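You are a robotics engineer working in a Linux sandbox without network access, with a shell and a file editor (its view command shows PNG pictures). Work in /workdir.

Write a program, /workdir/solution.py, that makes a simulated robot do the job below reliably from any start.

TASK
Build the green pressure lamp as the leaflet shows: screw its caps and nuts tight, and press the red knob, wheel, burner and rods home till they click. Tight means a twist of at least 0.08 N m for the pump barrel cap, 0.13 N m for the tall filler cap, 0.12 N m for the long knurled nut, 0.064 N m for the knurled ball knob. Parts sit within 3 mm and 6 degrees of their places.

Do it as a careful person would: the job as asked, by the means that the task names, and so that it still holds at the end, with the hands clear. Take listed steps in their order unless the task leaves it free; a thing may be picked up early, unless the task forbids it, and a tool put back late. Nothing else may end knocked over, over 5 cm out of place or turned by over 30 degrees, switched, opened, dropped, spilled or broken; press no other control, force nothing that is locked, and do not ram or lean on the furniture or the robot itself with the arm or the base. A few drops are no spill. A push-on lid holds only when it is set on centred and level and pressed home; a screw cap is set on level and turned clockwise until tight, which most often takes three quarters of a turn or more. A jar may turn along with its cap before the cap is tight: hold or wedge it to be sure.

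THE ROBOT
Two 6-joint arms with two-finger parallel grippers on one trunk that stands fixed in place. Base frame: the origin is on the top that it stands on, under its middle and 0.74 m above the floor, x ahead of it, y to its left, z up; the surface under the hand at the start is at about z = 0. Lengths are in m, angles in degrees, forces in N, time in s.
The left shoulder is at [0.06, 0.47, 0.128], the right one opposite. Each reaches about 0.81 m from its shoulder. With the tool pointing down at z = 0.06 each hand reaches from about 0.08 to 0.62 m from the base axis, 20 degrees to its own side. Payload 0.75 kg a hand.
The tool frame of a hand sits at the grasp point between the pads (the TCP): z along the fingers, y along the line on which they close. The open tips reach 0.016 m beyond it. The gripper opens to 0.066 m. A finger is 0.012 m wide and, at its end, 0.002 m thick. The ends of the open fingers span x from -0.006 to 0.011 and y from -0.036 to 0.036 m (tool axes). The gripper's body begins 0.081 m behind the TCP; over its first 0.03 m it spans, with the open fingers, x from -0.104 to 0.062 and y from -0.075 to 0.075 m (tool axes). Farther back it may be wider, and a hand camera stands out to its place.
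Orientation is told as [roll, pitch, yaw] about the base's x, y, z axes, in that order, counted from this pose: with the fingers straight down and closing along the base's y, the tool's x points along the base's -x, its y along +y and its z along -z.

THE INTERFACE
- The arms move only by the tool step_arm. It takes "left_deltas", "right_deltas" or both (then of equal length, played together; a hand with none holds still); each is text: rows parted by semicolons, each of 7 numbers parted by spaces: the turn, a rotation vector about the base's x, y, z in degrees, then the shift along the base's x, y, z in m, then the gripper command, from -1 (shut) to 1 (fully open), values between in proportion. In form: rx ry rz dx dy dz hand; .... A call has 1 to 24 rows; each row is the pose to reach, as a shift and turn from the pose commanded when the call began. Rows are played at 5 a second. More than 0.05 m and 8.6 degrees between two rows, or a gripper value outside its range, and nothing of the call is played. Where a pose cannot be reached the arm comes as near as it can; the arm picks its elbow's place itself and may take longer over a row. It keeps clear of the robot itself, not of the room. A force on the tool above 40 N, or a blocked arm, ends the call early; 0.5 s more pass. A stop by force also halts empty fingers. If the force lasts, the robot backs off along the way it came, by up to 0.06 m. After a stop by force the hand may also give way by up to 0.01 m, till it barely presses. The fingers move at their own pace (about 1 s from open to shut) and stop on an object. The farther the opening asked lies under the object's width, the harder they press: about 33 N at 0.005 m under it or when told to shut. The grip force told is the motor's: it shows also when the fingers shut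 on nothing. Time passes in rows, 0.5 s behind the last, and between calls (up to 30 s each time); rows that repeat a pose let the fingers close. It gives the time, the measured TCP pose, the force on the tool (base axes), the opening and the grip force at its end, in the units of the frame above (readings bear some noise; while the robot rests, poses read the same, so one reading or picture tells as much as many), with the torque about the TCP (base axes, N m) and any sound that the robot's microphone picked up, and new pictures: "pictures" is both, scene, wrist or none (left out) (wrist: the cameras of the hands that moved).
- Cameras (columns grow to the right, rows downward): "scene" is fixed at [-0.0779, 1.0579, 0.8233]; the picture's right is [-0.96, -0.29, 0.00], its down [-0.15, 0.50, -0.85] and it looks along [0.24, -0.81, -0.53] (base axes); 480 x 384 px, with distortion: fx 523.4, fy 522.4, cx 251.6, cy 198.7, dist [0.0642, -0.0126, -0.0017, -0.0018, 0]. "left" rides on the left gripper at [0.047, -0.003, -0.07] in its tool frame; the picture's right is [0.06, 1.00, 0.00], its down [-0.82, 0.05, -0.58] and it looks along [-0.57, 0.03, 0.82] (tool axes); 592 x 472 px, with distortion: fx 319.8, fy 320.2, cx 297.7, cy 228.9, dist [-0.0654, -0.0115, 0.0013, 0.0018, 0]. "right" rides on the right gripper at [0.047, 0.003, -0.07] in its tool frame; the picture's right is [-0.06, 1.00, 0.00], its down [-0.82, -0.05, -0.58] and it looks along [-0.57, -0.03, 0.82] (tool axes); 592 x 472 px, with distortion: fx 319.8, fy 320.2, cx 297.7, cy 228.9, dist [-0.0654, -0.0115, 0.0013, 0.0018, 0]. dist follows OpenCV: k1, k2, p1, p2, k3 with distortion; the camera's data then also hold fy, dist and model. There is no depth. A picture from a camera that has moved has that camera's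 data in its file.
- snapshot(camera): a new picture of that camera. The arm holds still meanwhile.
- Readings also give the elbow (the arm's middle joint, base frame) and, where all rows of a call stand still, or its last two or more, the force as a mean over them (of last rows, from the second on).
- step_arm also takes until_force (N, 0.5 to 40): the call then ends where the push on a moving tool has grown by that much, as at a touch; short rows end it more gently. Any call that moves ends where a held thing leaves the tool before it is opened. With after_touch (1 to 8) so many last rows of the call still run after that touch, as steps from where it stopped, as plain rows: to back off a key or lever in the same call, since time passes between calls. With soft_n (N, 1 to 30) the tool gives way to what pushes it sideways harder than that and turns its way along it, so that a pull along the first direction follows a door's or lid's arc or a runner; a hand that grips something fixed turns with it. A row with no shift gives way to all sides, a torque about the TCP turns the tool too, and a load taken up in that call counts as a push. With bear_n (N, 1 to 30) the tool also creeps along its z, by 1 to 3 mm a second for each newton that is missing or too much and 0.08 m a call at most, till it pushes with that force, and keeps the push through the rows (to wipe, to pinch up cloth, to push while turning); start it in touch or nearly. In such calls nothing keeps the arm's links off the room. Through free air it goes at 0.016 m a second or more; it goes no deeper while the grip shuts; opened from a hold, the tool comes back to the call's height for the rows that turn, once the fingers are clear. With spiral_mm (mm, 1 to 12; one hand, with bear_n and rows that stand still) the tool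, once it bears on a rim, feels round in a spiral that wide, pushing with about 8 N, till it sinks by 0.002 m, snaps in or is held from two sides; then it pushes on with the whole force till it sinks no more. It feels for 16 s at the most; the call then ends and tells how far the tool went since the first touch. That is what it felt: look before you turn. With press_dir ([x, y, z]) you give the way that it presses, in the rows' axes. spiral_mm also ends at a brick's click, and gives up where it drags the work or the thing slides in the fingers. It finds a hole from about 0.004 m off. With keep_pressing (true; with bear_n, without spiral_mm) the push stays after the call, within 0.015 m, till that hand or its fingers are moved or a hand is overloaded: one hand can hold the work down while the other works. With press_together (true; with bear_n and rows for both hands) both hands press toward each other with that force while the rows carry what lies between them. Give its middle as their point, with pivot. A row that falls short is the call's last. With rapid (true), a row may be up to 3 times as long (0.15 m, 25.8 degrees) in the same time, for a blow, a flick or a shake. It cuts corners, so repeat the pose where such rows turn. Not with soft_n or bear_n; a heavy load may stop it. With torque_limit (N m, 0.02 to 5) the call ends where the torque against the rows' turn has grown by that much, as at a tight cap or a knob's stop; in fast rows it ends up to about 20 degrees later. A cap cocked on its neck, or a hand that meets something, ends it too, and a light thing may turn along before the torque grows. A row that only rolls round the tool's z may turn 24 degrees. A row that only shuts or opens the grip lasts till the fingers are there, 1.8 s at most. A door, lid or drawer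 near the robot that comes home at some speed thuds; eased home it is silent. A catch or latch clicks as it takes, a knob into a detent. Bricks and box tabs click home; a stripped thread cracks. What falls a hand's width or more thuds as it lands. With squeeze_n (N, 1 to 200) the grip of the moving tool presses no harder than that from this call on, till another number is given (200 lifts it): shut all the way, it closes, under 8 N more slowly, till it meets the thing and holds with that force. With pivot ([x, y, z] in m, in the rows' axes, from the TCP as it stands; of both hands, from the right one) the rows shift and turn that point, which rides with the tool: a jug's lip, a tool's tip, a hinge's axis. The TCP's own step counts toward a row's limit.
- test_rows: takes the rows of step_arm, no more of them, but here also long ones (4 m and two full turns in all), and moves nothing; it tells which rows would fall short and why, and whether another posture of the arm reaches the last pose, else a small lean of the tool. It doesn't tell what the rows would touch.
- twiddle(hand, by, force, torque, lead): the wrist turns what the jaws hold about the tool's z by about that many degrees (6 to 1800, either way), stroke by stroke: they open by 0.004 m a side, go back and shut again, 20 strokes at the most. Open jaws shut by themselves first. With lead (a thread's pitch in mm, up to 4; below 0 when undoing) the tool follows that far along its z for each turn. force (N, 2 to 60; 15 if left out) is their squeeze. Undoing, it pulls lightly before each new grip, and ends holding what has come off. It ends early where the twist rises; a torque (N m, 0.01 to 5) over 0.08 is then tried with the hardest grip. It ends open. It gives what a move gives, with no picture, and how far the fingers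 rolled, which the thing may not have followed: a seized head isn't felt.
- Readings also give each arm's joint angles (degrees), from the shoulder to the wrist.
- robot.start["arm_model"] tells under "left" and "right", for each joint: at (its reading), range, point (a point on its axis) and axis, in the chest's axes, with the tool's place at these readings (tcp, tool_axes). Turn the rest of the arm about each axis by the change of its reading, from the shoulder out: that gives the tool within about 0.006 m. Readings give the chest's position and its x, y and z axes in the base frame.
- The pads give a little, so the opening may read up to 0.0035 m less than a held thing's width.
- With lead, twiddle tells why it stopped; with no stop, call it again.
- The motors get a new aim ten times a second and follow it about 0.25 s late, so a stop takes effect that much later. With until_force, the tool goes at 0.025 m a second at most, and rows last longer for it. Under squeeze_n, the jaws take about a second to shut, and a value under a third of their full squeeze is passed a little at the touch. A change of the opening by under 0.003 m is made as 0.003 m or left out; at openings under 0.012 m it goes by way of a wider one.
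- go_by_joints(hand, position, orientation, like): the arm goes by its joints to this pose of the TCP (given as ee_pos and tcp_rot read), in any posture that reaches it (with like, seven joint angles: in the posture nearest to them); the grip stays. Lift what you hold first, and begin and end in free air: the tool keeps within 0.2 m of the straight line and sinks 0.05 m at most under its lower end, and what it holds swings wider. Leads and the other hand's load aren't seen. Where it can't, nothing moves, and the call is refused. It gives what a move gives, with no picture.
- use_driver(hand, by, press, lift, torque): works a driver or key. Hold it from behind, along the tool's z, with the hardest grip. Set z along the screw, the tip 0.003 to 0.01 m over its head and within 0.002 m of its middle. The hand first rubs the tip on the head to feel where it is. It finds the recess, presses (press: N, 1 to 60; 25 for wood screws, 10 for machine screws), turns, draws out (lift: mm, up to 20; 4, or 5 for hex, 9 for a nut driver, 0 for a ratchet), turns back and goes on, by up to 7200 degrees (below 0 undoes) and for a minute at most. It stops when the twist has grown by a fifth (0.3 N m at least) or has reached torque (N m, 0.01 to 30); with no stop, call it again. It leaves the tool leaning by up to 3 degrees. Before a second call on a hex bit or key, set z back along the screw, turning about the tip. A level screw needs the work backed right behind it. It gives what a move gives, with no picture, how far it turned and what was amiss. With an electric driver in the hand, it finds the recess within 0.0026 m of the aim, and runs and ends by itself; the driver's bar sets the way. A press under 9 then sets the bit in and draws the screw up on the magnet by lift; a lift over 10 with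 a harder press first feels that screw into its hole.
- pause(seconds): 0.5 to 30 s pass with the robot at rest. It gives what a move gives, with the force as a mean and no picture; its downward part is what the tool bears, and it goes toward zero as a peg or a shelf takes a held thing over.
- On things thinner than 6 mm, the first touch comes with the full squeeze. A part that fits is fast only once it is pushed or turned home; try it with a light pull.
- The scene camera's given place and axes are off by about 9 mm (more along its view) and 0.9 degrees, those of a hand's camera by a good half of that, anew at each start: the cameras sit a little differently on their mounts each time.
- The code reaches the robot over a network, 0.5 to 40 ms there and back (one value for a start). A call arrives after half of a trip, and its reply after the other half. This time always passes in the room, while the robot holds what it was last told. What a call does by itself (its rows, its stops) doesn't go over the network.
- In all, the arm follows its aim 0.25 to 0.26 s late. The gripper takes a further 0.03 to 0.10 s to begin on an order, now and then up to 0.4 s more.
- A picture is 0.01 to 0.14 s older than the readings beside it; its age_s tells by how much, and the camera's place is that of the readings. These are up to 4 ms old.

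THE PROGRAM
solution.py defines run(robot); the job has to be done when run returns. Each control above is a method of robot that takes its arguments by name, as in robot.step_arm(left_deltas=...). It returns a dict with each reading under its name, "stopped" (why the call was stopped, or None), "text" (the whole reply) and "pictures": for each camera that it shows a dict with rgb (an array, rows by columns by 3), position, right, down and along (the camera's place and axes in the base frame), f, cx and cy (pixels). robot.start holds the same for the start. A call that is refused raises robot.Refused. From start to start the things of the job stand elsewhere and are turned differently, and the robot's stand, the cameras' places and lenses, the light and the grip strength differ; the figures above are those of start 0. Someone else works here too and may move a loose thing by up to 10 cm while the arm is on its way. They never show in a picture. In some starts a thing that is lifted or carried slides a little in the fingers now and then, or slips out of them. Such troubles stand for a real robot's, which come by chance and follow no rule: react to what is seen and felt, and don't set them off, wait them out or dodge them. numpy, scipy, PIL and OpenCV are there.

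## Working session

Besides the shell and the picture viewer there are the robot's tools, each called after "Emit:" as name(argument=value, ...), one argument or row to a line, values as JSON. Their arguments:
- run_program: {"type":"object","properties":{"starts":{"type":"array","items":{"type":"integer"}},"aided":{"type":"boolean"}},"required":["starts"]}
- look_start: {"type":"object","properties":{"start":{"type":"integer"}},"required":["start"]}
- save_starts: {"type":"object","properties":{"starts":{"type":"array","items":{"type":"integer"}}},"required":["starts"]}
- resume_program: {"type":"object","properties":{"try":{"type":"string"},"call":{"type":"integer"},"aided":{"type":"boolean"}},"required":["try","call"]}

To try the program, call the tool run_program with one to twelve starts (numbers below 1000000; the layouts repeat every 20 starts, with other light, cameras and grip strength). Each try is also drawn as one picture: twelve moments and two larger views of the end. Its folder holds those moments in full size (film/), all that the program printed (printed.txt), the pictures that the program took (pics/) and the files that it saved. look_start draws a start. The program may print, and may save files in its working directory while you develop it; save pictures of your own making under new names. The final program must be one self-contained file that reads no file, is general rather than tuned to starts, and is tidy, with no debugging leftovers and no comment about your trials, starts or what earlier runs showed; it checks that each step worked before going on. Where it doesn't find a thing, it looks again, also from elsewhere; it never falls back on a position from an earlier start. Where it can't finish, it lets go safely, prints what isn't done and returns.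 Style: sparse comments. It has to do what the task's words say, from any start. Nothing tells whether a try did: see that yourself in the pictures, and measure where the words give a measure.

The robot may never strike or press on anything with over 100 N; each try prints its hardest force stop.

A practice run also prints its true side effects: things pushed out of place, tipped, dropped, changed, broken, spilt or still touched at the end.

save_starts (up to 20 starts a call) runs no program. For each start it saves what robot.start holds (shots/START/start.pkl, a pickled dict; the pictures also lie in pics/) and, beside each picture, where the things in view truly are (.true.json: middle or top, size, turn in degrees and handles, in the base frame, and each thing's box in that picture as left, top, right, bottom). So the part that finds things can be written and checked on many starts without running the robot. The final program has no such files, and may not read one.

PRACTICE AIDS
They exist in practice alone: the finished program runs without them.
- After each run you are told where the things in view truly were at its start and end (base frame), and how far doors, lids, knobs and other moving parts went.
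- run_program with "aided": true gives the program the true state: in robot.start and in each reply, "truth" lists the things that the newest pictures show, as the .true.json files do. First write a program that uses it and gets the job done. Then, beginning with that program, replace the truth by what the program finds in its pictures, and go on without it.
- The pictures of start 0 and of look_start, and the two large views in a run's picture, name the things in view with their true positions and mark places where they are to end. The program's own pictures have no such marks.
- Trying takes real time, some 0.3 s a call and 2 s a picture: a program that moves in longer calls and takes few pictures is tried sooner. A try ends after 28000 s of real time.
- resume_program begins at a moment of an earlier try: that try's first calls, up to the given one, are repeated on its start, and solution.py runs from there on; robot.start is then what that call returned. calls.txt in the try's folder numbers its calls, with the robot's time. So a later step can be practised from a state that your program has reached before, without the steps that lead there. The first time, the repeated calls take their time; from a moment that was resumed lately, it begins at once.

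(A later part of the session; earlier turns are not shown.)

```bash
    line(arm, shifted(arm.T, headroom(grip, part) * Z))
    world.jostle(1.5)
    part.firm = observe(arm, part, spread([0.3, 0.3, 1], 1), spread(3, 5))
    if not world.clicked():
        raise Trouble(f'the {part.name} does not click')


class Stroke:
    """One turn of the hand about a cap's upright axis, with the last joint alone where the tool stands upright."""

    def __init__(self, arm, axis):
        self.arm, self.axis, self.start, self.q = arm, axis, arm.T, arm.q
        self.straight, self.angle = arm.T[2, 2] < -0.995, 0.0

    def turned(self):
        return self.arm.q[5] - self.q[5] if self.straight else -rotvec(self.arm.T[:3, :3] @ self.start[:3, :3].T)[2]

    def twist(self):
        """The torque that the hand turns with, its joints' friction included."""
        return -self.arm.moment @ self.arm.reading[:3, 2] if self.straight else self.arm.moment[2]

    def to(self, angle, pace=8 * DEG, **options):
        """Turns clockwise to an angle from the start; returns whether the hand was let through."""
        arm = self.arm
        turns = np.linspace(self.angle, angle, 2 + int(abs(angle - self.angle) / pace))
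        if self.straight:
            free = arm.send([arm.command @ frame(R=rot(Z * (a - self.angle))) for a in turns[1:]], **options)
        else:
            turns = np.linspace(self.angle, angle, 3 * len(turns))
            Q = arm.solve(np.array([frame(self.axis, rot(-Z * a)) @ shifted(self.start, -self.axis) for a in turns]))
            if not np.isfinite(Q).all():
                raise Trouble(f'the {arm.side} arm cannot turn that far')
            free = arm.follow(Q + np.linspace(arm.q - Q[0], 0, len(Q)), pace=min(pace, 6.5 * DEG), **options)
        self.angle = angle if free else self.turned()
        say('     turn', free, '%.1f %.1f' % (self.angle / DEG, self.turned() / DEG), apply(arm.T, AXLE) / MM, arm.force, 'twist %.2f Mtool %.2f op %.1f' % (self.twist(), -arm.moment @ arm.reading[:3, 2], arm.opening / MM))  #D
        return free

    def run(self, angle, pace):
        """Turns until the cap holds against it; returns whether it does."""
        for a in np.linspace(0, angle, 2 + int(angle / (16 * pace)))[1:]:
            if not self.to(a, pace, torque_limit=0.11) or self.twist() > self.friction() + 0.07:
                return True
        return False

    def friction(self):
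        return 0.09 if self.straight else 0.17

    def nip(self, twist):
        """Adds to the twist degree by degree; returns whether the cap bore it."""
        most = 0.0
        for _ in range(12):
            self.to(self.angle + 1 * DEG)
            most = max(most, self.twist() - self.friction())
            if most > 1.5 * twist:
                break
        return most > twist


def screw(world, step):
    """Turns the part clockwise, stroke by stroke, until it is down and bears its twist."""
    part, grip = world.things[step.name], step.grip
    arm, grasp, angle = get_hold(world, grip, part, True)
    for _ in range(int(4.5 * 2 * np.pi / angle)):
        close(arm, grip, part)
        stroke, low = Stroke(arm, part.T[:3, 3]), step.offset(world)[1] < 1.4 * MM
        tight = stroke.run(angle, (3.5 if low else 8) * DEG) and stroke.nip(step.twist)
        relax(arm)
        arm.grip(grip.width + 1.5 * PLAY)
        world.jostle(1 + tight)
        observe(arm, part, spread([0.2, 0.2, 0.8], [0.3, 0.3, 0]), spread(2, [2, 2, 0]))
        say('   stroke', tight, pose(part.local), 'tank', pose(world.things['tank'].T))  #D
        if tight:
            break
        stroke.to(0)
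        steer(arm, shifted(part.T @ grasp, -1 * MM * Z), AXLE, 3)
    line(arm, shifted(arm.T, headroom(grip, part) * Z))
    observe(arm, part, spread(0.5, 1), spread(3, 3))
    if not tight or step.offset(world)[1] > 2 * MM:
        raise Trouble(f'the {part.name} is not tight')
E
cat > pb_job.py <<'E'


# ---------------------------------------------------------------- the job

REST = np.array([-45, -15, 75, 0, 105, 0]) * DEG


def park(arm):
    travel(arm, REST * [1 if arm.side == 'left' else -1, 1, 1, 1, 1, 1], OPEN)


def free_hand(arm, step):
    """Gets the hand out of whatever it was at. What it holds is put down at a station, or else right where it is."""
    world, part, grip = arm.world, arm.held, step.grip
    relax(arm)
    if part is not None and grip.holds(arm):
        try:
            line(arm, shifted(arm.T, (unthread(world, step) + 1 * MM) * Z), 8 * MM)
            return move(world, step, choose(world, step, direct=False))
        except Trouble:
            if arm.held is not None and grip.holds(arm):
                lower(arm, shifted(arm.T, -arm.T[2, 3] * Z), PAD)
                release(arm, grip, world.board)
    if arm.held is not None:
        arm.held = None
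        world.lose(part)
    if arm.hand < -0.99:
        arm.grip(arm.opening + 1.5 * PLAY)
    for _ in range(4):
        if Room(arm).margins(arm.q[None], arm.opening)[0] < WIDE:
            line(arm, shifted(arm.T, 20 * MM * Z))


def advance(world, step):
    """Does the next thing for this part; returns whether the part is done."""
    if step.name not in world.things:
        seek(world, step.name)
    part = world.things[step.name]
    if not part.firm or (part.T[2, 2] < 0.9 and part.parent is None):
        inspect(world, part)
    if not step.rests(world):
        move(world, step, choose(world, step))
        if not (part.firm and step.rests(world)):
            part.firm = part.firm and part.parent is world.board
            return False
    if step.twist:
        screw(world, step)
    elif step.ledge and not world.clicked():
        press(world, step)
    return step.rests(world)


def build_in(world, step):
    world.sounds.clear()
    for _ in range(10):
        try:
            if advance(world, step):
                return True
        except world.troubles as trouble:
            print(f'{step.name}: {trouble}')
            say('TROUBLE', trouble)  #D
            if step.name in world.things:
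                world.things[step.name].firm = False
            for arm in sorted(world.arms, key=lambda arm: arm.held is None):
                with contextlib.suppress(*world.troubles):
                    free_hand(arm, step)
    return False


def run(robot):
    world, todo = World(robot), list(STEPS)
    try:
        survey(world)
        while todo and build_in(world, todo[0]):
            todo.pop(0)
    except world.troubles as trouble:
        print(trouble)
    for arm in world.arms:
        with contextlib.suppress(*world.troubles):
            park(arm)
    print('Not done: ' + ', '.join(step.name for step in todo) if todo else 'The lamp is built.')
E
python - <<'E'
from ed import *
sub('p0_head.py','import copy\n','import contextlib\nimport copy\n')
sub('p3_view.py',"        self.outline = self.cloud[","        self.middle = (self.cloud.min(0) + self.cloud.max(0)) / 2 * Z\n        self.outline = self.cloud[")
sub('p4_arm.py',"def follow(self, Q, stride=30 * MM, learn=False, **options):","def follow(self, Q, stride=30 * MM, learn=False, pace=6.5 * DEG, **options):")
sub('p4_arm.py',"turn / (6.5 * DEG))","turn / pace)")
sub('p5_world.py',"        self.arms = [Arm(self","        self.troubles, self.last_seen = (Trouble, robot.Refused, np.linalg.LinAlgError), {}\n        self.arms = [Arm(self")
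sub('p5_world.py',"""        reply = getattr(self.robot, control)(**arguments)
        self.sounds += [line for line in reply['text'].splitlines() if line.startswith('heard')]
""","""        reply = self.listen(getattr(self.robot, control)(**arguments))
""")
sub('p5_world.py',"    def enrol(self","""    def listen(self, reply):
        self.sounds += [line for line in reply['text'].splitlines() if line.startswith('heard')]
        return reply

    def clicked(self):
        return any(word in sound for sound in self.sounds for word in ('snap', 'click'))

    def enrol(self""")
sub('p5_world.py',"    def blur(self",'''    def lose(self, thing):
        self.last_seen[thing.name] = self.things.pop(thing.name).T

    def blur(self''')
sub('p5_world.py',"        arm.view = view = View(self.robot.snapshot(camera=arm.side)['pictures'][arm.side], arm.camera(), arm.wood)","        reply = self.listen(self.robot.snapshot(camera=arm.side))\n        arm.view = view = View(reply['pictures'][arm.side], arm.camera(), arm.wood)")
sub('p5_world.py',"def register(self, view, things=None, need=0.42):","def register(self, view, things=None, need=0.43):")
sub('p5_world.py',"""            if self.fit([view], things, need + 0.1 * doubt) > need + 0.1 * doubt:
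""","""            bar = need + 0.1 * doubt if doubt else 0.85 * need
            if self.fit([view], things, bar) > bar:
""")
between('p6_find.py','def attitudes(',None,'''def attitudes(part, fallen):
    """The turns in which a part may stand, or lie."""
    if part.name == 'burner':
        return [rot(Z * yaw) @ rot(Y * 72 * DEG) @ rot(Z * roll * DEG) for yaw in np.arange(40) * 9 * DEG
                for roll in ((150, 180, 210, 0, 45, 90, 270, 315) if fallen else (150, 180, 210))]
    radius, height = np.ptp(part.cloud, axis=0)[1:] / (2, 1)
    n = int(np.clip(height / (0.8 * MM), 24, 60))
    lying = [rot(Z * yaw) @ rot(Y * 90 * DEG) for yaw in np.arange(n) * 2 * np.pi / n]
    if not fallen:
        return lying[:n // 2] if part.name == 'nut' else [np.eye(3)]
    standing = [rot(Z * yaw * DEG) @ R for R in (np.eye(3), rot(X * np.pi))
                for yaw in (range(0, 360, 30) if len(part.shapes) > 1 else (0,))]
    return standing * int(height < 5 * radius) + lying * int(height > 0.85 * radius and part.name != 'hood')


def candidates(part, charts, known, zone, fallen, extra=()):
    """The poses in the zone (two corners) that best explain the pictures, as (share, number, pose)."""
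    low, high = np.array(zone, float) * MM
    counts = np.ceil((high - low) / 0.11).astype(int)
    size, clutter = (high - low) / counts, cKDTree(np.vstack([apply(t.T, t.cloud) for t in known[1:]]))
    grid = np.array(list(itertools.product(*[np.arange(-s / 2, s / 2 + 2 * MM, 3 * MM) for s in size], [0.0])))
    stuff, rough = part.shapes[0].stuff[-2 if part.name == 'hood' else 2], []
    for tile in np.ndindex(*counts):
        centre = np.r_[low + (np.array(tile) + 0.5) * size, 0]
        level, sky = floor(centre + grid), centre + 30 * Z
        top = 30 - cast(known, sky, unit(grid - 30 * Z))[0]
        ground = np.r_[(grid + level[:, None] * Z)[top < 0.06], (grid + top[:, None] * Z)[(top > 0.06) & fallen]]
        for R in attitudes(part, fallen):
            centre[2] = ((part.middle - part.cloud) @ R[2]).max()
            shifts = ground[clutter.query(centre + ground, distance_upper_bound=5 * MM)[0] > 5 * MM]
            if stuff in (BRASS, GREEN, RED, DARK):
                marks = (centre + shifts)[:, None] + min(4 * MM, centre[2] / 3) * np.array([X, -X, Y, -Y])
                shifts = shifts[sum(chart.tint(stuff, marks).mean(1) for chart in charts) > 0.3]
            if len(shifts):
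                thing = part.at(frame(centre - R @ part.middle, R))
                edge, colour, seen = sum(chart.scores(thing, shifts) for chart in charts)
                score = (edge + 0.25 * colour) / (seen + 0.3 * seen.max() + 20)
                for _ in range(3):
                    k = score.argmax()
                    rough.append((score[k], centre + shifts[k], shifted(thing.local, shifts[k])))
                    score[norm(shifts - shifts[k], axis=1) < 15 * MM] = -9
    chosen = []
    for score, place, T in sorted(rough, key=lambda r: -r[0]):
        near = [other for at, other in chosen if norm(place - at) < 10 * MM]
        new = all(T[:3, 2] @ other[:3, 2] < 0.8 for other in near) and len(near) < 1 + 2 * fallen
        if len(chosen) < 5 + 9 * fallen and score > 0 and new:
            chosen.append((place, T))
    loose = spread([3, 3, 2 + 2 * fallen], 10 if part.name == 'burner' else [3 + 3 * fallen, 3 + 3 * fallen, 8])
    ghosts = [part.at(T) for T in (*extra, *[T for _, T in chosen])]
    return [(*polish(ghost, [chart.view for chart in charts], known, loose), ghost.local) for ghost in ghosts]


def enough(name):
    """The share of a part's edges that has to match."""
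    return 0.33 if name == 'burner' else 0.45


def find(world, zones, views, fallen=False, extra=()):
    """Enters the parts that the pictures show in their zones; the best match has first claim to a spot."""
    known, options = list(world.things.values()), []
    charts = [Chart(view, known) for view in views if view.placed]
    for name, zone in zones.items() if charts else ():
        middle = np.r_[np.mean(zone, 0) * MM, 0]
        near = sorted(charts, key=lambda chart: norm(chart.view.T[:3, 3] + 0.2 * chart.view.T[:3, 2] - middle))
        likely = [*extra, HOMES[name]] if name in HOMES else extra
        for share, count, T in candidates(world.kit[name], near[:4 if name in LARGE or fallen else 9], known, zone,
                                          fallen, likely):
            options.append((share * count / (count + 6) - enough(name), name, T))
    say('  find', ' '.join('%s %.2f %s' % (name, merit, pose(T)) for merit, name, T in sorted(options, key=lambda o: -o[0])[:3]))  #D
    for merit, name, T in sorted(options, key=lambda option: -option[0]):
        others = cKDTree(np.vstack([apply(t.T, t.cloud) for t in world.things.values()][1:]))
        crowded = (others.query(apply(T, world.kit[name].outline))[0] < 3 * MM).mean() > (0.5 if fallen else 0.2)
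        if merit > 0 and name not in world.things and not crowded:
            world.put(name, T, spread(1, 3))


def track(views, part, near, far):
    """Fits one part to pictures. It is taken to have moved far only where that explains them clearly better.
    Returns whether it was seen."""
    world, need = views[0].arm.world, enough(part.name)
    before = world.save()
    best, most = before, max(need - 0.15, 0.26)
    for cov, handicap in ((near, 0.0), (0.2 * far, 0.08), (far, 0.13)):
        world.load(before)
        world.blur(part, cov)
        share = world.fit(views, [part]) - handicap
        if share > most:
            best, most = world.save(), share
        if most > need + 0.15:
            break
    world.load(best)
    return best is not before
''')
between('p8_survey.py',"    known = list(world.things.values())\n    find(",None,'''    for _ in range(2):
        find(world, {name: zone for name, zone in ZONES.items() if name not in world.things}, views)


def by_nearness(world, point):
    return sorted(world.arms, key=lambda arm: norm(arm.base[:2, 3] - point[:2]))


def seek(world, step):
    """Looks for a part where it was seen last, and then ever farther from there."""
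    name, seat = step.name, step.place.pose(world)
    last = world.last_seen.get(name, frame(np.r_[np.mean(ZONES.get(name, np.zeros((2, 2))), 0) * MM, 0]))
    start, views = last[:2, 3] / MM, []
    tiles = sorted(itertools.product((-220, -20, 160), range(-400, 401, 200)), key=lambda at: norm(at - start))
    for at, half in [(start, 130), *[(tile, 110) for tile in tiles]]:
        target = np.r_[at, 15] * MM
        for turn in (-50, 50, 0):
            for arm in by_nearness(world, target):
                out = target - arm.base[:3, 3]
                with contextlib.suppress(Trouble):
                    aim(arm, target, np.arctan2(out[1], out[0]) / DEG + turn, 62, 0.28)
                    views.append(look(arm))
                    break
        find(world, {name: np.add(at, [[-half], [half]])}, views[-6:], True, [last, seat])
        if name in world.things:
            world.things[name].firm = False
            return
    raise Trouble(f'the {name} is nowhere to be seen')


def darkness(view, part, known, height):
    """How dark the part's end at this height is, between the radii of a narrow and a wide hole; 0 where unseen."""
    P = apply(part.T, [4.7 * MM * heading(a) + height * Z for a in np.arange(12) * np.pi / 6])
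    eye, uv = view.T[:3, 3], view.project(P)
    seen = view.within(uv) & (cast([part, *known, *view.hands], eye, unit(P - eye))[0] > norm(P - eye, axis=1) - 0.5 * MM)
    face = abs(unit(eye - P[0]) @ part.T[:3, 2])
    return face * (evidence(HOLE, view.tones(view.sample(view.rgb, uv[None])[0])) * seen).mean()


def inspect(world, part):
    """Looks closely at a part from two sides, and makes out which end is which."""
    views, axis, known = [], part.T[:3, 2], [t for t in world.things.values() if t is not part]
    middle, outline = apply(part.T, part.middle), apply(part.T, part.outline)

    def suits(i):
        eye = middle - far[i] * lines[i]
        return (cast(known, eye, unit(outline - eye))[0] > norm(outline - eye, axis=1) - 2 * MM).mean() > clear

    for clear, arm in itertools.product((0.85, 0.85, 0.5, 0.1), by_nearness(world, middle)):
        if len(views) < 2:
            Q, lines, far, roll = sights(arm, middle, np.array([0.13, 0.18, 0.24]) + part.sizes.max(), (28, 40, 52, 64))
            cost = 4 * np.abs(np.abs(lines @ axis) - 0.72) + 6 * far + 0.2 * np.abs(roll)
            for view in views:
                cost += 5 * np.maximum(lines @ unit(middle - view.T[:3, 3]) - 0.6, 0)
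            with contextlib.suppress(Trouble):
                visit(arm, Q, cost, suits)
                views.append(look(arm))
    ghosts = [part.at(part.T @ frame(part.middle, R) @ frame(-part.middle)) for R in (np.eye(3), rot(X * np.pi))]
    ghosts = ghosts[:1 if part.name in LARGE else 2]
    shares = [polish(ghost, views, known, spread(2, 5))[0] for ghost in ghosts]
    merits = np.array(shares) + 0.04 * np.array([ghost.T[2, 2] for ghost in ghosts])
    if part.name == 'nut':
        merits += [sum(darkness(view, ghost, known, 0) - darkness(view, ghost, known, 2 * part.middle[2]) for view in views)
                   for ghost in ghosts]
    say('  inspect', part.name, np.array(shares), merits, pose(ghosts[merits.argmax()].T))  #D
    if max(shares) < enough(part.name) - 0.08:
        world.lose(part)
        raise Trouble(f'the {part.name} is not where it was')
    T, host = ghosts[merits.argmax()].T, world.things['tank'] if middle[2] > 0.07 else world.board
    if len(part.shapes) == 1 and abs(T[2, 2]) < 0.9:
        T = T @ spot(0, 0, 0, np.arctan2(T[2, 1], T[2, 0]) / DEG)
    world.put(part.name, inv(host.T) @ T, spread(0.7, 1.5), host).firm = True
''')
sub('p7_plan.py',"def visit(arm, Q, cost, postures=(), suits=None):","def visit(arm, Q, cost, suits=None):")
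sub('p7_plan.py',"    room = Room(arm, postures=postures)\n    order = np.argsort(cost + 0.6","    room = Room(arm)\n    order = np.argsort(cost + 0.6")
sub('pb_job.py',"seek(world, step.name)","seek(world, step)")
E
python build.py >/dev/null; python -m pyflakes ../solution.py 2>&1 | head
```

```text
python3.13: No module named pyflakes
```

```bash
cd /workdir/dev; ls; wc -l p*.py dbg.py; cat p0_head.py p1_shapes.py
```

```text
__pycache__
an1.py
armfit.py
armfit2.py
ba.py
ba11.pkl
ba2.pkl
ba2.py
ba3.py
build.py
cams11.pkl
col.py
col2.py
crops.py
dbg.py
ed.py
exp1.py
exp2.py
exp3.py
exp4.py
exp5.py
exp6.py
fing0.py
fing1.py
found.pkl
fric.py
kin.py
lib0.py
measure.py
models0.py
off.py
old_p9.txt
old_pa.txt
p0_head.py
p1_shapes.py
p2_models.py
p3_view.py
p4_arm.py
p5_world.py
p6_find.py
p7_plan.py
p8_survey.py
p9_grasp.py
pa_hands.py
params.json
params_ba.json
pb_job.py
reg.pkl
reg.py
sfm.py
sfm11.pkl
sheet.py
t_find.py
t_grasp.py
t_lock.py
t_plan.py
t_reg.py
t_reg2.py
t_watch.py
v1.py
v2.py
v3.py
v4.py
v5.py
   102 p0_head.py
   117 p1_shapes.py
    96 p2_models.py
   185 p3_view.py
   224 p4_arm.py
   181 p5_world.py
   189 p6_find.py
   218 p7_plan.py
   117 p8_survey.py
   264 p9_grasp.py
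   281 pa_hands.py
    81 pb_job.py
    87 dbg.py
  2142 total
"""Builds the green pressure lamp with two arms, guided by their hand cameras."""
import contextlib
import copy
import itertools

import cv2
import numpy as np
from scipy.linalg import block_diag
from scipy.sparse.csgraph import dijkstra
from scipy.spatial import ConvexHull, cKDTree
from scipy.spatial.transform import Rotation

cv2.setNumThreads(1)
MM = 1e-3
DEG = np.pi / 180
X, Y, Z = np.eye(3)
norm = np.linalg.norm


class Trouble(Exception):
    """A step went wrong; it may be tried again."""


# ---------------------------------------------------------------- poses (4 x 4, metres and radians)

def rot(v):
    return cv2.Rodrigues(np.asarray(v, float))[0]


def rotvec(R):
    return Rotation.from_matrix(R).as_rotvec()


def frame(t=(0, 0, 0), R=None):
    T = np.eye(4)
    T[:3, 3] = t
    if R is not None:
        T[:3, :3] = R
    return T


def spot(x, y, z, yaw=0.0):
    """A level pose, from millimetres and degrees."""
    return frame(np.array([x, y, z]) * MM, rot(Z * yaw * DEG))


def inv(T):
    return frame(-T[:3, :3].T @ T[:3, 3], T[:3, :3].T)


def apply(T, P):
    return np.asarray(P) @ T[:3, :3].T + T[:3, 3]


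def nudge(T, d):
    """T shifted by d[:3] and turned about its own origin by d[3:], in the outer axes."""
    return frame(T[:3, 3] + d[:3], rot(d[3:]) @ T[:3, :3])


def gap(A, B):
    """The nudge that takes B to A."""
    return np.r_[A[:3, 3] - B[:3, 3], rotvec(A[:3, :3] @ B[:3, :3].T)]


def shifted(T, v):
    return frame(T[:3, 3] + v, T[:3, :3])


def unit(v):
    return v / np.maximum(norm(v, axis=-1, keepdims=True), 1e-12)


def heading(angle):
    return np.array([np.cos(angle), np.sin(angle), 0.0])


def swing(a, b):
    """The shortest rotation from direction a to direction b."""
    c = np.cross(a, b)
    return rot(unit(c) * np.arctan2(norm(c), a @ b))


def wrap(a, period=2 * np.pi):
    return (a + period / 2) % period - period / 2


def lever(p):
    """Turns a nudge about the point p into the same nudge about the origin."""
    L = np.eye(6)
    L[:3, 3:] = np.cross(np.eye(3), p)
    return L


def carry(T):
    """Turns a nudge in the frame T, about its origin, into one in the outer frame."""
    return lever(T[:3, 3]) @ np.kron(np.eye(2), T[:3, :3])


def spread(shift, turn):
    """A covariance, from deviations in millimetres and degrees."""
    return np.diag(np.r_[np.ones(3) * shift * MM, np.ones(3) * turn * DEG] ** 2)


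# ---------------------------------------------------------------- shapes (given in millimetres)

GREY, WOOD, BLOCK, GREEN, BRASS, DARK, RED, STEEL, WHITE, GLASS, HOLE, FINGER, MATT, BODY, ANY = range(15)


class Lathe:
    """A surface of revolution. A third number in a (radius, height) pair sets the stuff from there on."""

    def __init__(self, stuff, profile, at=(0, 0, 0), axis=Z, holes=()):
        self.stuff = np.array([(stuff := p[2] if len(p) > 2 else stuff) for p in profile])
        self.r, self.z = np.array([p[:2] for p in profile], float).T * MM
        self.T = frame(np.array(at) * MM, swing(Z, unit(np.array(axis, float))))
        self.holes = np.array(holes, float).reshape(-1, 3) * MM
        self.dr, self.dz = np.diff(self.r), np.diff(self.z)
        bend = np.abs(wrap(np.diff(np.arctan2(self.dz, self.dr))))
        sharp = np.r_[True, (bend > 40 * DEG) | (np.diff(self.stuff[:-1]) != 0), True]
        self.rims = np.flatnonzero(sharp & (self.r > 0.5 * MM))
        self.folds = np.flatnonzero(~sharp)
        self.middle = apply(self.T, Z * (self.z.min() + self.z.max()) / 2)
        self.size = np.hypot(self.r.max(), np.ptp(self.z) / 2)

    def points(self, tags):
        k, a = tags.T
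        r, z = (np.interp(k, np.arange(len(v)), v) for v in (self.r, self.z))
        return apply(self.T, np.c_[r * np.cos(a), r * np.sin(a), z])

    def cloud(self, pitch):
        rings = [k + j / n for k, length in enumerate(np.hypot(self.dr, self.dz))
                 for n in [int(length / pitch + 0.999)] for j in range(n)] + [len(self.dr)]
        counts = 1 + (6.3 * np.interp(rings, np.arange(len(self.r)), self.r) / pitch + 0.5).astype(int)
        return self.points(np.array([(k, 2 * np.pi * j / n) for k, n in zip(rings, counts) for j in range(n)]))

    def edges(self, eye, pitch):
        """Tags and tangents of points on the rims and on the outline as seen from eye."""
        eye = apply(inv(self.T), eye)
        far, toward = np.hypot(eye[0], eye[1]) + 1e-9, np.arctan2(eye[1], eye[0])
        flat = np.abs(self.dz) < 1e-9
        graze = (self.r[:-1] * self.dz + (eye[2] - self.z[:-1]) * self.dr) / (far * np.where(flat, 1e-12, self.dz))
        graze = np.arccos(np.clip(graze, -1, 1))
        tags, ways = [np.zeros((0, 2))], [np.zeros((0, 3))]
        for k in (*self.rims, *self.folds):
            a = np.linspace(-np.pi, np.pi, max(10, int(6.3 * self.r[k] / pitch)), endpoint=False)
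            if k in self.folds:
                facing = [(np.abs(a) < graze[j]) == (self.dz[j] > -1e-9) for j in (k - 1, k)]
                a = a[facing[0] != facing[1]]
            a = a + toward
            tags.append(np.c_[np.full(len(a), k), a])
            ways.append(np.c_[-np.sin(a), np.cos(a), 0 * a])
        for k in np.flatnonzero((graze > 0) & (graze < np.pi)):
            n = int(np.hypot(self.dr[k], self.dz[k]) / pitch + 0.6)
            for a in (toward - graze[k], toward + graze[k]):
                tags.append(np.c_[k + (np.arange(n) + 0.5) / max(n, 1), np.full(n, a)])
                ways.append(np.tile(unit(self.dr[k] * heading(a) + self.dz[k] * Z), (n, 1)))
        return np.vstack(tags), np.vstack(ways) @ self.T[:3, :3].T

    def hit(self, eye, rays):
        o, d = apply(inv(self.T), eye), rays @ self.T[:3, :3]
        flat = np.abs(self.dz) < 1e-9
        slope = self.dr / np.where(flat, 1, self.dz)
        r0, dz = self.r[:-1] + slope * (o[2] - self.z[:-1]), d[:, 2:]
        across, ahead = 1 - dz ** 2, d[:, :2] @ o[:2, None]
        a, b = across - (slope * dz) ** 2, ahead - r0 * slope * dz
        with np.errstate(all='ignore'):
            root = np.sqrt(b * b - a * (o[:2] @ o[:2] - r0 ** 2))
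            t = np.where(flat, (self.z[:-1] - o[2]) / dz, np.stack([(-b - root) / a, (-b + root) / a]))
            r = np.sqrt(o[:2] @ o[:2] + 2 * t * ahead + t * t * across)
            s = np.where(flat, (r - self.r[:-1]) / self.dr, (o[2] + t * dz - self.z[:-1]) / self.dz)
            t = np.where((s >= 0) & (s <= 1) & (t > 0), t, np.inf)
            for x, y, radius in self.holes:
                t[np.hypot(o[0] + t * d[:, :1] - x, o[1] + t * d[:, 1:2] - y) < radius] = np.inf
        t = t.min(0)
        return t.min(1), self.stuff[t.argmin(1)]


class Hull:
    """A convex solid."""

    def __init__(self, stuff, corners):
        self.stuff, self.corners = np.array([stuff]), np.array(corners, float) * MM
        hull = ConvexHull(self.corners)
        planes, self.planes = hull.equations, np.unique(hull.equations.round(6), axis=0)
        self.lines = np.array([np.delete(hull.simplices[i], k) for i, k in np.ndindex(hull.neighbors.shape)
                               if i < hull.neighbors[i, k]
                               and planes[i, :3] @ planes[hull.neighbors[i, k], :3] < 0.95])
        self.middle = (self.corners.min(0) + self.corners.max(0)) / 2
        self.size = norm(self.corners - self.middle, axis=1).max()

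    def points(self, tags):
        a, b = (self.corners[tags[:, k].astype(int)] for k in (0, 1))
        return a + (b - a) * tags[:, 2:]

    def cloud(self, pitch):
        return np.vstack([self.corners, self.points(self.edges(None, pitch)[0])])

    def edges(self, eye, pitch):
        way = self.corners[self.lines[:, 1]] - self.corners[self.lines[:, 0]]
        n = np.clip(norm(way, axis=1) / pitch, 1, 70).astype(int)
        along = np.concatenate([(np.arange(k) + 0.5) / k for k in n])
        return np.c_[np.repeat(self.lines, n, 0), along], np.repeat(unit(way), n, 0)

    def hit(self, eye, rays):
        rate = rays @ self.planes[:, :3].T + 1e-12
        t = -(self.planes[:, :3] @ eye + self.planes[:, 3]) / rate
        enter, leave = np.where(rate < 0, t, 0).max(1), np.where(rate > 0, t, np.inf).min(1)
        return np.where((enter < leave) & (enter > 0), enter, np.inf), np.repeat(self.stuff, len(rays))


def box(stuff, x, y, z0, z1, length, width, yaw=0.0):
    corners = itertools.product((-length / 2, length / 2), (-width / 2, width / 2), (z0, z1))
    return Hull(stuff, np.array(list(corners)) @ rot(Z * yaw * DEG).T + [x, y, 0])


def holder(x, y, radius, side=32.0, top=26.0):
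    """A wooden block with a socket in it."""
    return [box(BLOCK, x, y, 12, top, side, side), Lathe(ANY, [(radius, top + 0.05), (0, top + 0.05)], (x, y, 0))]
```

```bash
cd /workdir/dev; cat p2_models.py params.json
```

```text
# ---------------------------------------------------------------- the kit
# The board's frame: z = 0 on the table, the tank's seat at x = y = 0. A part's frame sits at its foot.

BOARD_TOP = 12.0
BOSSES = [(sx * $bo_d, sy * $bo_d) for sx, sy in ((1, -1), (-1, -1), (1, 1), (-1, 1))]
ROD_RACK = [(4, 385), (-29, 340), (-62, 385), (-95, 340)]
BURNER_RACK, STRAINER_RACK, PEG = (-5, -170), (-10, -375), (-85, -130)


def tube(outer, inner, top, x, y):
    return Lathe(BRASS, [(outer, 56), (outer, top), (inner, top, HOLE), (0, top)], (x, y, 0))


def can(stuff, radius, height, hole=0.0):
    return [Lathe(stuff, [(0, 0), (radius, 0), (radius, height), *[(hole, height, HOLE)] * (hole > 0), (0, height)])]


def bore(stuff, radius, height, x, y):
    return Lathe(stuff, [(radius, height), (radius, 0)], (x, y, 0))


SHAPES = {
    'board': [box(WOOD, $bx, 0, 11.5, BOARD_TOP, $bl, $bw),
              *holder(*BURNER_RACK, $bb_r), *holder(-10, -255, $gb_r), *holder(-10, -315, $pb_r),
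              *holder(*STRAINER_RACK, $sb_r), *[shape for at in ROD_RACK for shape in holder(*at, $rb_r)],
              Lathe(BLOCK, [($peg_r, 12), ($peg_r, $peg_z), (0, $peg_z)], (*PEG, 0)),
              *[box(BLOCK, *$cl_d * heading(a * DEG)[:2], 12, $cl_z, $cl_w, $cl_l, a) for a in (0, $cl_a, -$cl_a)],
              *[box(BLOCK, x, y + side * 0.205 * length, 12, 22, length, $rail_w)
                for x, y, length in ((110, 330, 127), (110, 175, 119), (-55, 262, 60)) for side in (-1, 1)]],
    'tank': [Lathe(GREEN, [($tR, 0), ($tR, $tz1), ($tR2, $tz2), ($tR3, $tz3), ($sR, $tz4), ($sR, $sz), (0, $sz)]),
             tube($ct_R, $ct_r, $ct_z, 0, 0), tube($st_R, $st_r, $st_z, -27, 0),
             tube($fn_R, $fn_r, $fn_z, 0, 58), tube($pn_R, $pn_r, $pn_z, 0, -58),
             Lathe(BRASS, [($v_R, 56), ($v_R, $v_z), ($v_r, $v_z, STEEL), ($v_r, $v_z2), (0, $v_z2)], (-58, 0, 0))],
    'plunger': [Lathe(ANY, [(0, 0), ($pg_R, 0), ($pg_R, $pg_c), ($pg_r, $pg_c, STEEL), ($pg_r, $pg_z0, BRASS),
                            ($pg_F, $pg_z0), ($pg_F, $pg_z1), ($pg_r, $pg_z1, STEEL), ($pg_r, $pg_h), (0, $pg_h)])],
    'pump cap': can(BRASS, $pc_R, $pc_h, $pc_r),
    'knob': can(RED, $rk_R, $rk_h),
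    'strainer': [Lathe(BRASS, [(0, 0), ($sn_b, 0), ($sn_b, $sn_z), ($sn_R, $sn_z), ($sn_R, $sn_h),
                               ($sn_r, $sn_h, ANY), (0, $sn_h)])],
    'wheel': can(DARK, $wh_R, $wh_h),
    'filler cap': can(BRASS, $fc_R, $fc_h),
    'collar': [Lathe(ANY, [($co_r, 0), ($co_R, 0), ($co_R, $co_h, STEEL), ($co_r, $co_h, ANY), ($co_r, 0)])],
    'plate': [Lathe(MATT, [($pl_c, 0), ($pl_R, 0), ($pl_R, $pl_t), ($pl_Ro, $pl_t), ($pl_Ro, $pl_h), ($pl_Ri, $pl_h),
                            ($pl_Ri, $pl_t), ($pl_c, $pl_t), ($pl_c, 0)], holes=[(-27, 0, $pl_s)]),
              bore(MATT, $pl_s, $pl_t, -27, 0),
              *[Lathe(MATT, [($bo_R, $pl_t), ($bo_R, $bo_h), ($bo_r, $bo_h, ANY), (0, $bo_h)], (*at, 0))
                for at in BOSSES]],
    'baffle': [Lathe(BRASS, [($bf_Ri, 0), ($bf_R, 0), ($bf_R, $bf_t), ($bf_Ro, $bf_z2), ($bf_Ro, $bf_h),
                             ($bf_Ri, $bf_h), ($bf_Ri, 0)], holes=[(-27, 0, $bf_s)]),
               bore(BRASS, $bf_s, $bf_z3, -27, 0)],
    'generator': [Lathe(BRASS, [(0, 0), ($ge_r, 0), ($ge_r, $ge_z0), ($ge_R, $ge_z0), ($ge_R, $ge_z1), ($ge_r, $ge_z1),
                                ($ge_r, $ge_z2), ($ge_t, $ge_h), (0, $ge_h)])],
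    'nut': [Lathe(BRASS, [(0, 0, HOLE), ($nu_b, 0, BRASS), ($nu_R, 0), ($nu_R, $nu_h), ($nu_r, $nu_h, HOLE), (0, $nu_h)])],
    'burner': [Lathe(BRASS, [(0, 0), ($bu_r0, 0), ($bu_r0, $bu_z0), ($bu_R, $bu_z0), ($bu_R, $bu_z1), ($bu_r, $bu_z1),
                             ($bu_r, $bu_zb + 2)]),
               Lathe(STEEL, [($bu_sr, $bu_zt - 2), ($bu_sr, $bu_h), (0, $bu_h)]),
               box(BRASS, $bu_x, 0, $bu_zb, $bu_zt, $bu_l, $bu_w),
               Lathe(BRASS, [(0, -$bu_ce), ($bu_cr, -$bu_ce), ($bu_cr, $bu_ce), (0, $bu_ce)], (0, 0, $bu_cz), Y),
               Lathe(BRASS, [(0, $bu_sz), ($bu_sR, $bu_sz), ($bu_sR, $bu_zb + 1)], (-27, 0, 0)),
               *[Lathe(WHITE, [(0, $bu_m0), (5, $bu_m1), ($bu_m2, $bu_m3), ($bu_mr, 56), ($bu_m4, 69), ($bu_m5, 75),
                               ($bu_cr, $bu_m6, BRASS), ($bu_cr, $bu_cz)], (0, side * $bu_cy, 0)) for side in (-1, 1)]],
    'rod': [Lathe(STEEL, [(0, 0), ($ro_r, 0), ($ro_r, $ro_z0), ($ro_R, $ro_z0), ($ro_R, $ro_z1), ($ro_r2, $ro_z1),
                          ($ro_r2, $ro_z2), ($ro_t, $ro_h), (0, $ro_h)])],
    'globe': [Lathe(GLASS, [($gl_r, 0), ($gl_R, 0), ($gl_R, $gl_h), ($gl_r, $gl_h), ($gl_r, 0)])],
    'ring': [Lathe(MATT, [($rg_Ri, 0), ($rg_R, 0), ($rg_R, $rg_t), ($rg_Ro, $rg_t), ($rg_Ro, $rg_h), ($rg_Ri, $rg_h),
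                           ($rg_Ri, 0)], holes=[(*at, $rg_r) for at in BOSSES]),
             *[bore(MATT, $rg_r, $rg_t, *at) for at in BOSSES]],
    'hood': [Lathe(GREEN, [(0, 0), ($hd_f, 0), ($hd_f, $hd_z0), ($hd_R, $hd_z0), ($hd_R, $hd_z1), ($hd_r1, $hd_z2), ($hd_r1, $hd_z3),
                           ($hd_r2, $hd_z3), ($hd_r2, $hd_z4), ($hd_r3, $hd_h), ($hd_r, $hd_h, HOLE), (0, $hd_h)])],
    'ball': [Lathe(BRASS, [(0, 0), ($ba_b, 0), ($ba_R0, 4), ($ba_R, 11), ($ba_R2, 17.5), ($ba_r, $ba_h), (0, $ba_h)])],
}
PARTS = ('plunger', 'pump cap', 'knob', 'strainer', 'wheel', 'filler cap', 'collar', 'plate', 'baffle', 'generator',
         'nut', 'burner', 'rod 1', 'rod 2', 'rod 3', 'rod 4', 'globe', 'ring', 'hood', 'ball')
LARGE = ('collar', 'plate', 'baffle', 'burner', 'globe', 'ring', 'hood')
HOMES = {'plate': spot(110, 175, 22), 'ring': spot(110, 330, 22), 'baffle': spot(-55, 262, 22),
         'generator': spot(-10, -255, 16), 'plunger': spot(-10, -315, 12), 'strainer': spot(*STRAINER_RACK, 14),
         'burner': spot(*BURNER_RACK, 15), **{f'rod {k + 1}': spot(*at, 12) for k, at in enumerate(ROD_RACK)}}
ZONES = {'collar': ((-140, 110), (30, 220)), 'globe': ((60, -240), (180, -20)), 'hood': ((60, -400), (180, -280)),
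         'burner': ((-70, -215), (40, -105)),
         **dict.fromkeys(('pump cap', 'knob', 'strainer', 'wheel', 'filler cap', 'nut', 'ball'), ((-235, -410), (120, 20)))}


def finger(side):
    """One finger in the tool's axes, as if shut: its blade, and the shoulder and carriage behind that."""
    blade = [($f_xf, $f_y0, $f_z), ($f_xb, $f_y0, $f_z), ($f_xf, $f_t, $f_z), ($f_xb, $f_t, $f_z),
             ($f_xf2, $f_yb, -40), ($f_xf2, $f_yo, -40), ($f_xb2, $f_yb, -40), ($f_xb2, $f_yo, -40)]
    shoulder = itertools.product((-24, $f_sx), (7, $f_sy), ($f_sz, -82))
    return [Hull(FINGER, np.array(blade) * [1, side, 1]), Hull(FINGER, np.array(list(shoulder)) * [1, side, 1])]


FINGERS = {side: finger(side) for side in (-1, 1)}
HAND = [box(BODY, 0, 0, -112, -80, 50, 152), box(BODY, -64, 0, -150, -80, 82, 50),
        box(BODY, 44, 0, -98, -66, 38, 26), box(BODY, 0, 0, -235, -112, 66, 66)]
FOREARM = [box(BODY, 0, 0, -30, 320, 56, 70)]
{
"ba_R": 12.61,
"ba_h": 22.27,
"ba_r": 8.04,
"bb_r": 6.3,
"bf_R": 36.85,
"bf_Ri": 9.57,
"bf_Ro": 12.87,
"bf_h": 10.57,
"bf_s": 6.69,
"bf_t": 1.13,
"bf_z2": 2.77,
"bf_z3": 2.42,
"bl": 318.68,
"bo_R": 6.11,
"bo_d": 42.03,
"bo_h": 12.75,
"bo_r": 2.94,
"bu_R": 7.88,
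"bu_cr": 2.94,
"bu_cy": 26.05,
"bu_cz": 92.7,
"bu_h": 156.66,
"bu_l": 42.4,
"bu_m0": 44.65,
"bu_m1": 46.11,
"bu_mr": 10.55,
"bu_r": 5.85,
"bu_r0": 5.81,
"bu_sR": 8.23,
"bu_sr": 2.94,
"bu_sz": 78.53,
"bu_w": 15.05,
"bu_x": -13.98,
"bu_z0": 10.67,
"bu_z1": 13.78,
"bu_zb": 89.44,
"bu_zt": 96.27,
"bw": 819.02,
"bx": 29.61,
"cl_a": 120.0,
"cl_d": 85.96,
"cl_l": 33.15,
"cl_w": 14.31,
"cl_z": 23.37,
"co_R": 40.09,
"co_h": 45.76,
"co_r": 38.2,
"ct_R": 8.79,
"ct_r": 5.94,
"ct_z": 123.12,
"f_t": 0.65,
"f_xb": -1.6,
"f_xb2": -21.43,
"f_xf": 8.68,
"f_xf2": 20.17,
"f_y0": -0.05,
"f_yb": 5.54,
"f_yo": 24.15,
"fc_R": 14.49,
"fc_h": 21.15,
"fn_R": 11.17,
"fn_r": 8.11,
"fn_z": 79.73,
"gb_r": 3.4,
"ge_R": 5.25,
"ge_h": 81.92,
"ge_r": 2.85,
"ge_t": 1.22,
"ge_z0": 11.59,
"ge_z1": 12.86,
"ge_z2": 76.84,
"gl_R": 49.2,
"gl_h": 99,
"gl_r": 46.51,
"hd_R": 65.42,
"hd_h": 52.7,
"hd_r": 3.89,
"hd_r1": 26,
"hd_r2": 28.96,
"hd_r3": 8.44,
"hd_z0": 8.0,
"hd_z1": 8.6,
"hd_z2": 24.6,
"hd_z3": 47.6,
"hd_z4": 48.3,
"nu_R": 10.3,
"nu_b": 6.0,
"nu_h": 30.0,
"nu_r": 3.3,
"pb_r": 8.04,
"pc_R": 13.5,
"pc_h": 14.12,
"pc_r": 3.5,
"peg_r": 5.43,
"peg_z": 22.28,
"pg_F": 7.24,
"pg_R": 7.5,
"pg_c": 7.0,
"pg_h": 64.61,
"pg_r": 2.96,
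"pg_z0": 32.95,
"pg_z1": 36.15,
"pl_R": 66.97,
"pl_Ri": 50.7,
"pl_Ro": 52.96,
"pl_c": 9.74,
"pl_h": 8.45,
"pl_s": 6.65,
"pl_t": 2.45,
"pn_R": 9.93,
"pn_r": 7.4,
"pn_z": 75.98,
"rail_l": 127.11,
"rail_w": 4.24,
"rail_y": 25.99,
"rb_r": 3.7,
"rg_R": 66.94,
"rg_Ri": 50.79,
"rg_Ro": 52.88,
"rg_h": 9.79,
"rg_r": 3.3,
"rg_t": 2.71,
"rk_R": 9.79,
"rk_h": 14.53,
"ro_R": 5.26,
"ro_h": 93.79,
"ro_r": 2.96,
"ro_r2": 2.33,
"ro_t": 0.85,
"ro_z0": 81.8,
"ro_z1": 84.8,
"ro_z2": 90.86,
"sR": 33.99,
"sb_r": 8.05,
"sn_R": 10.45,
"sn_b": 7.28,
"sn_h": 20.1,
"sn_r": 7.38,
"sn_z": 13.01,
"st_R": 5.77,
"st_r": 3.09,
"st_z": 126.01,
"sz": 68.66,
"tR": 78.1,
"tR2": 77.22,
"tR3": 75.61,
"tz1": 52.0,
"tz2": 57.58,
"tz3": 60.59,
"tz4": 61.2,
"v_R": 7.46,
"v_r": 3.31,
"v_z": 76.02,
"v_z2": 83.98,
"wh_R": 14.14,
"wh_h": 12.79,
"f_z": 15.29,
"f_sx": 24.5,
"f_sy": 28.0,
"f_sz": -41.0,
"bu_ce": 25.78,
"ba_b": 7.39,
"bu_m2": 8.59,
"bu_m3": 50.01,
"bu_m4": 10.94,
"bu_m5": 8.9,
"bu_m6": 78.57,
"ba_R0": 10.79,
"ba_R2": 12.02,
"hd_f": 44
}
```

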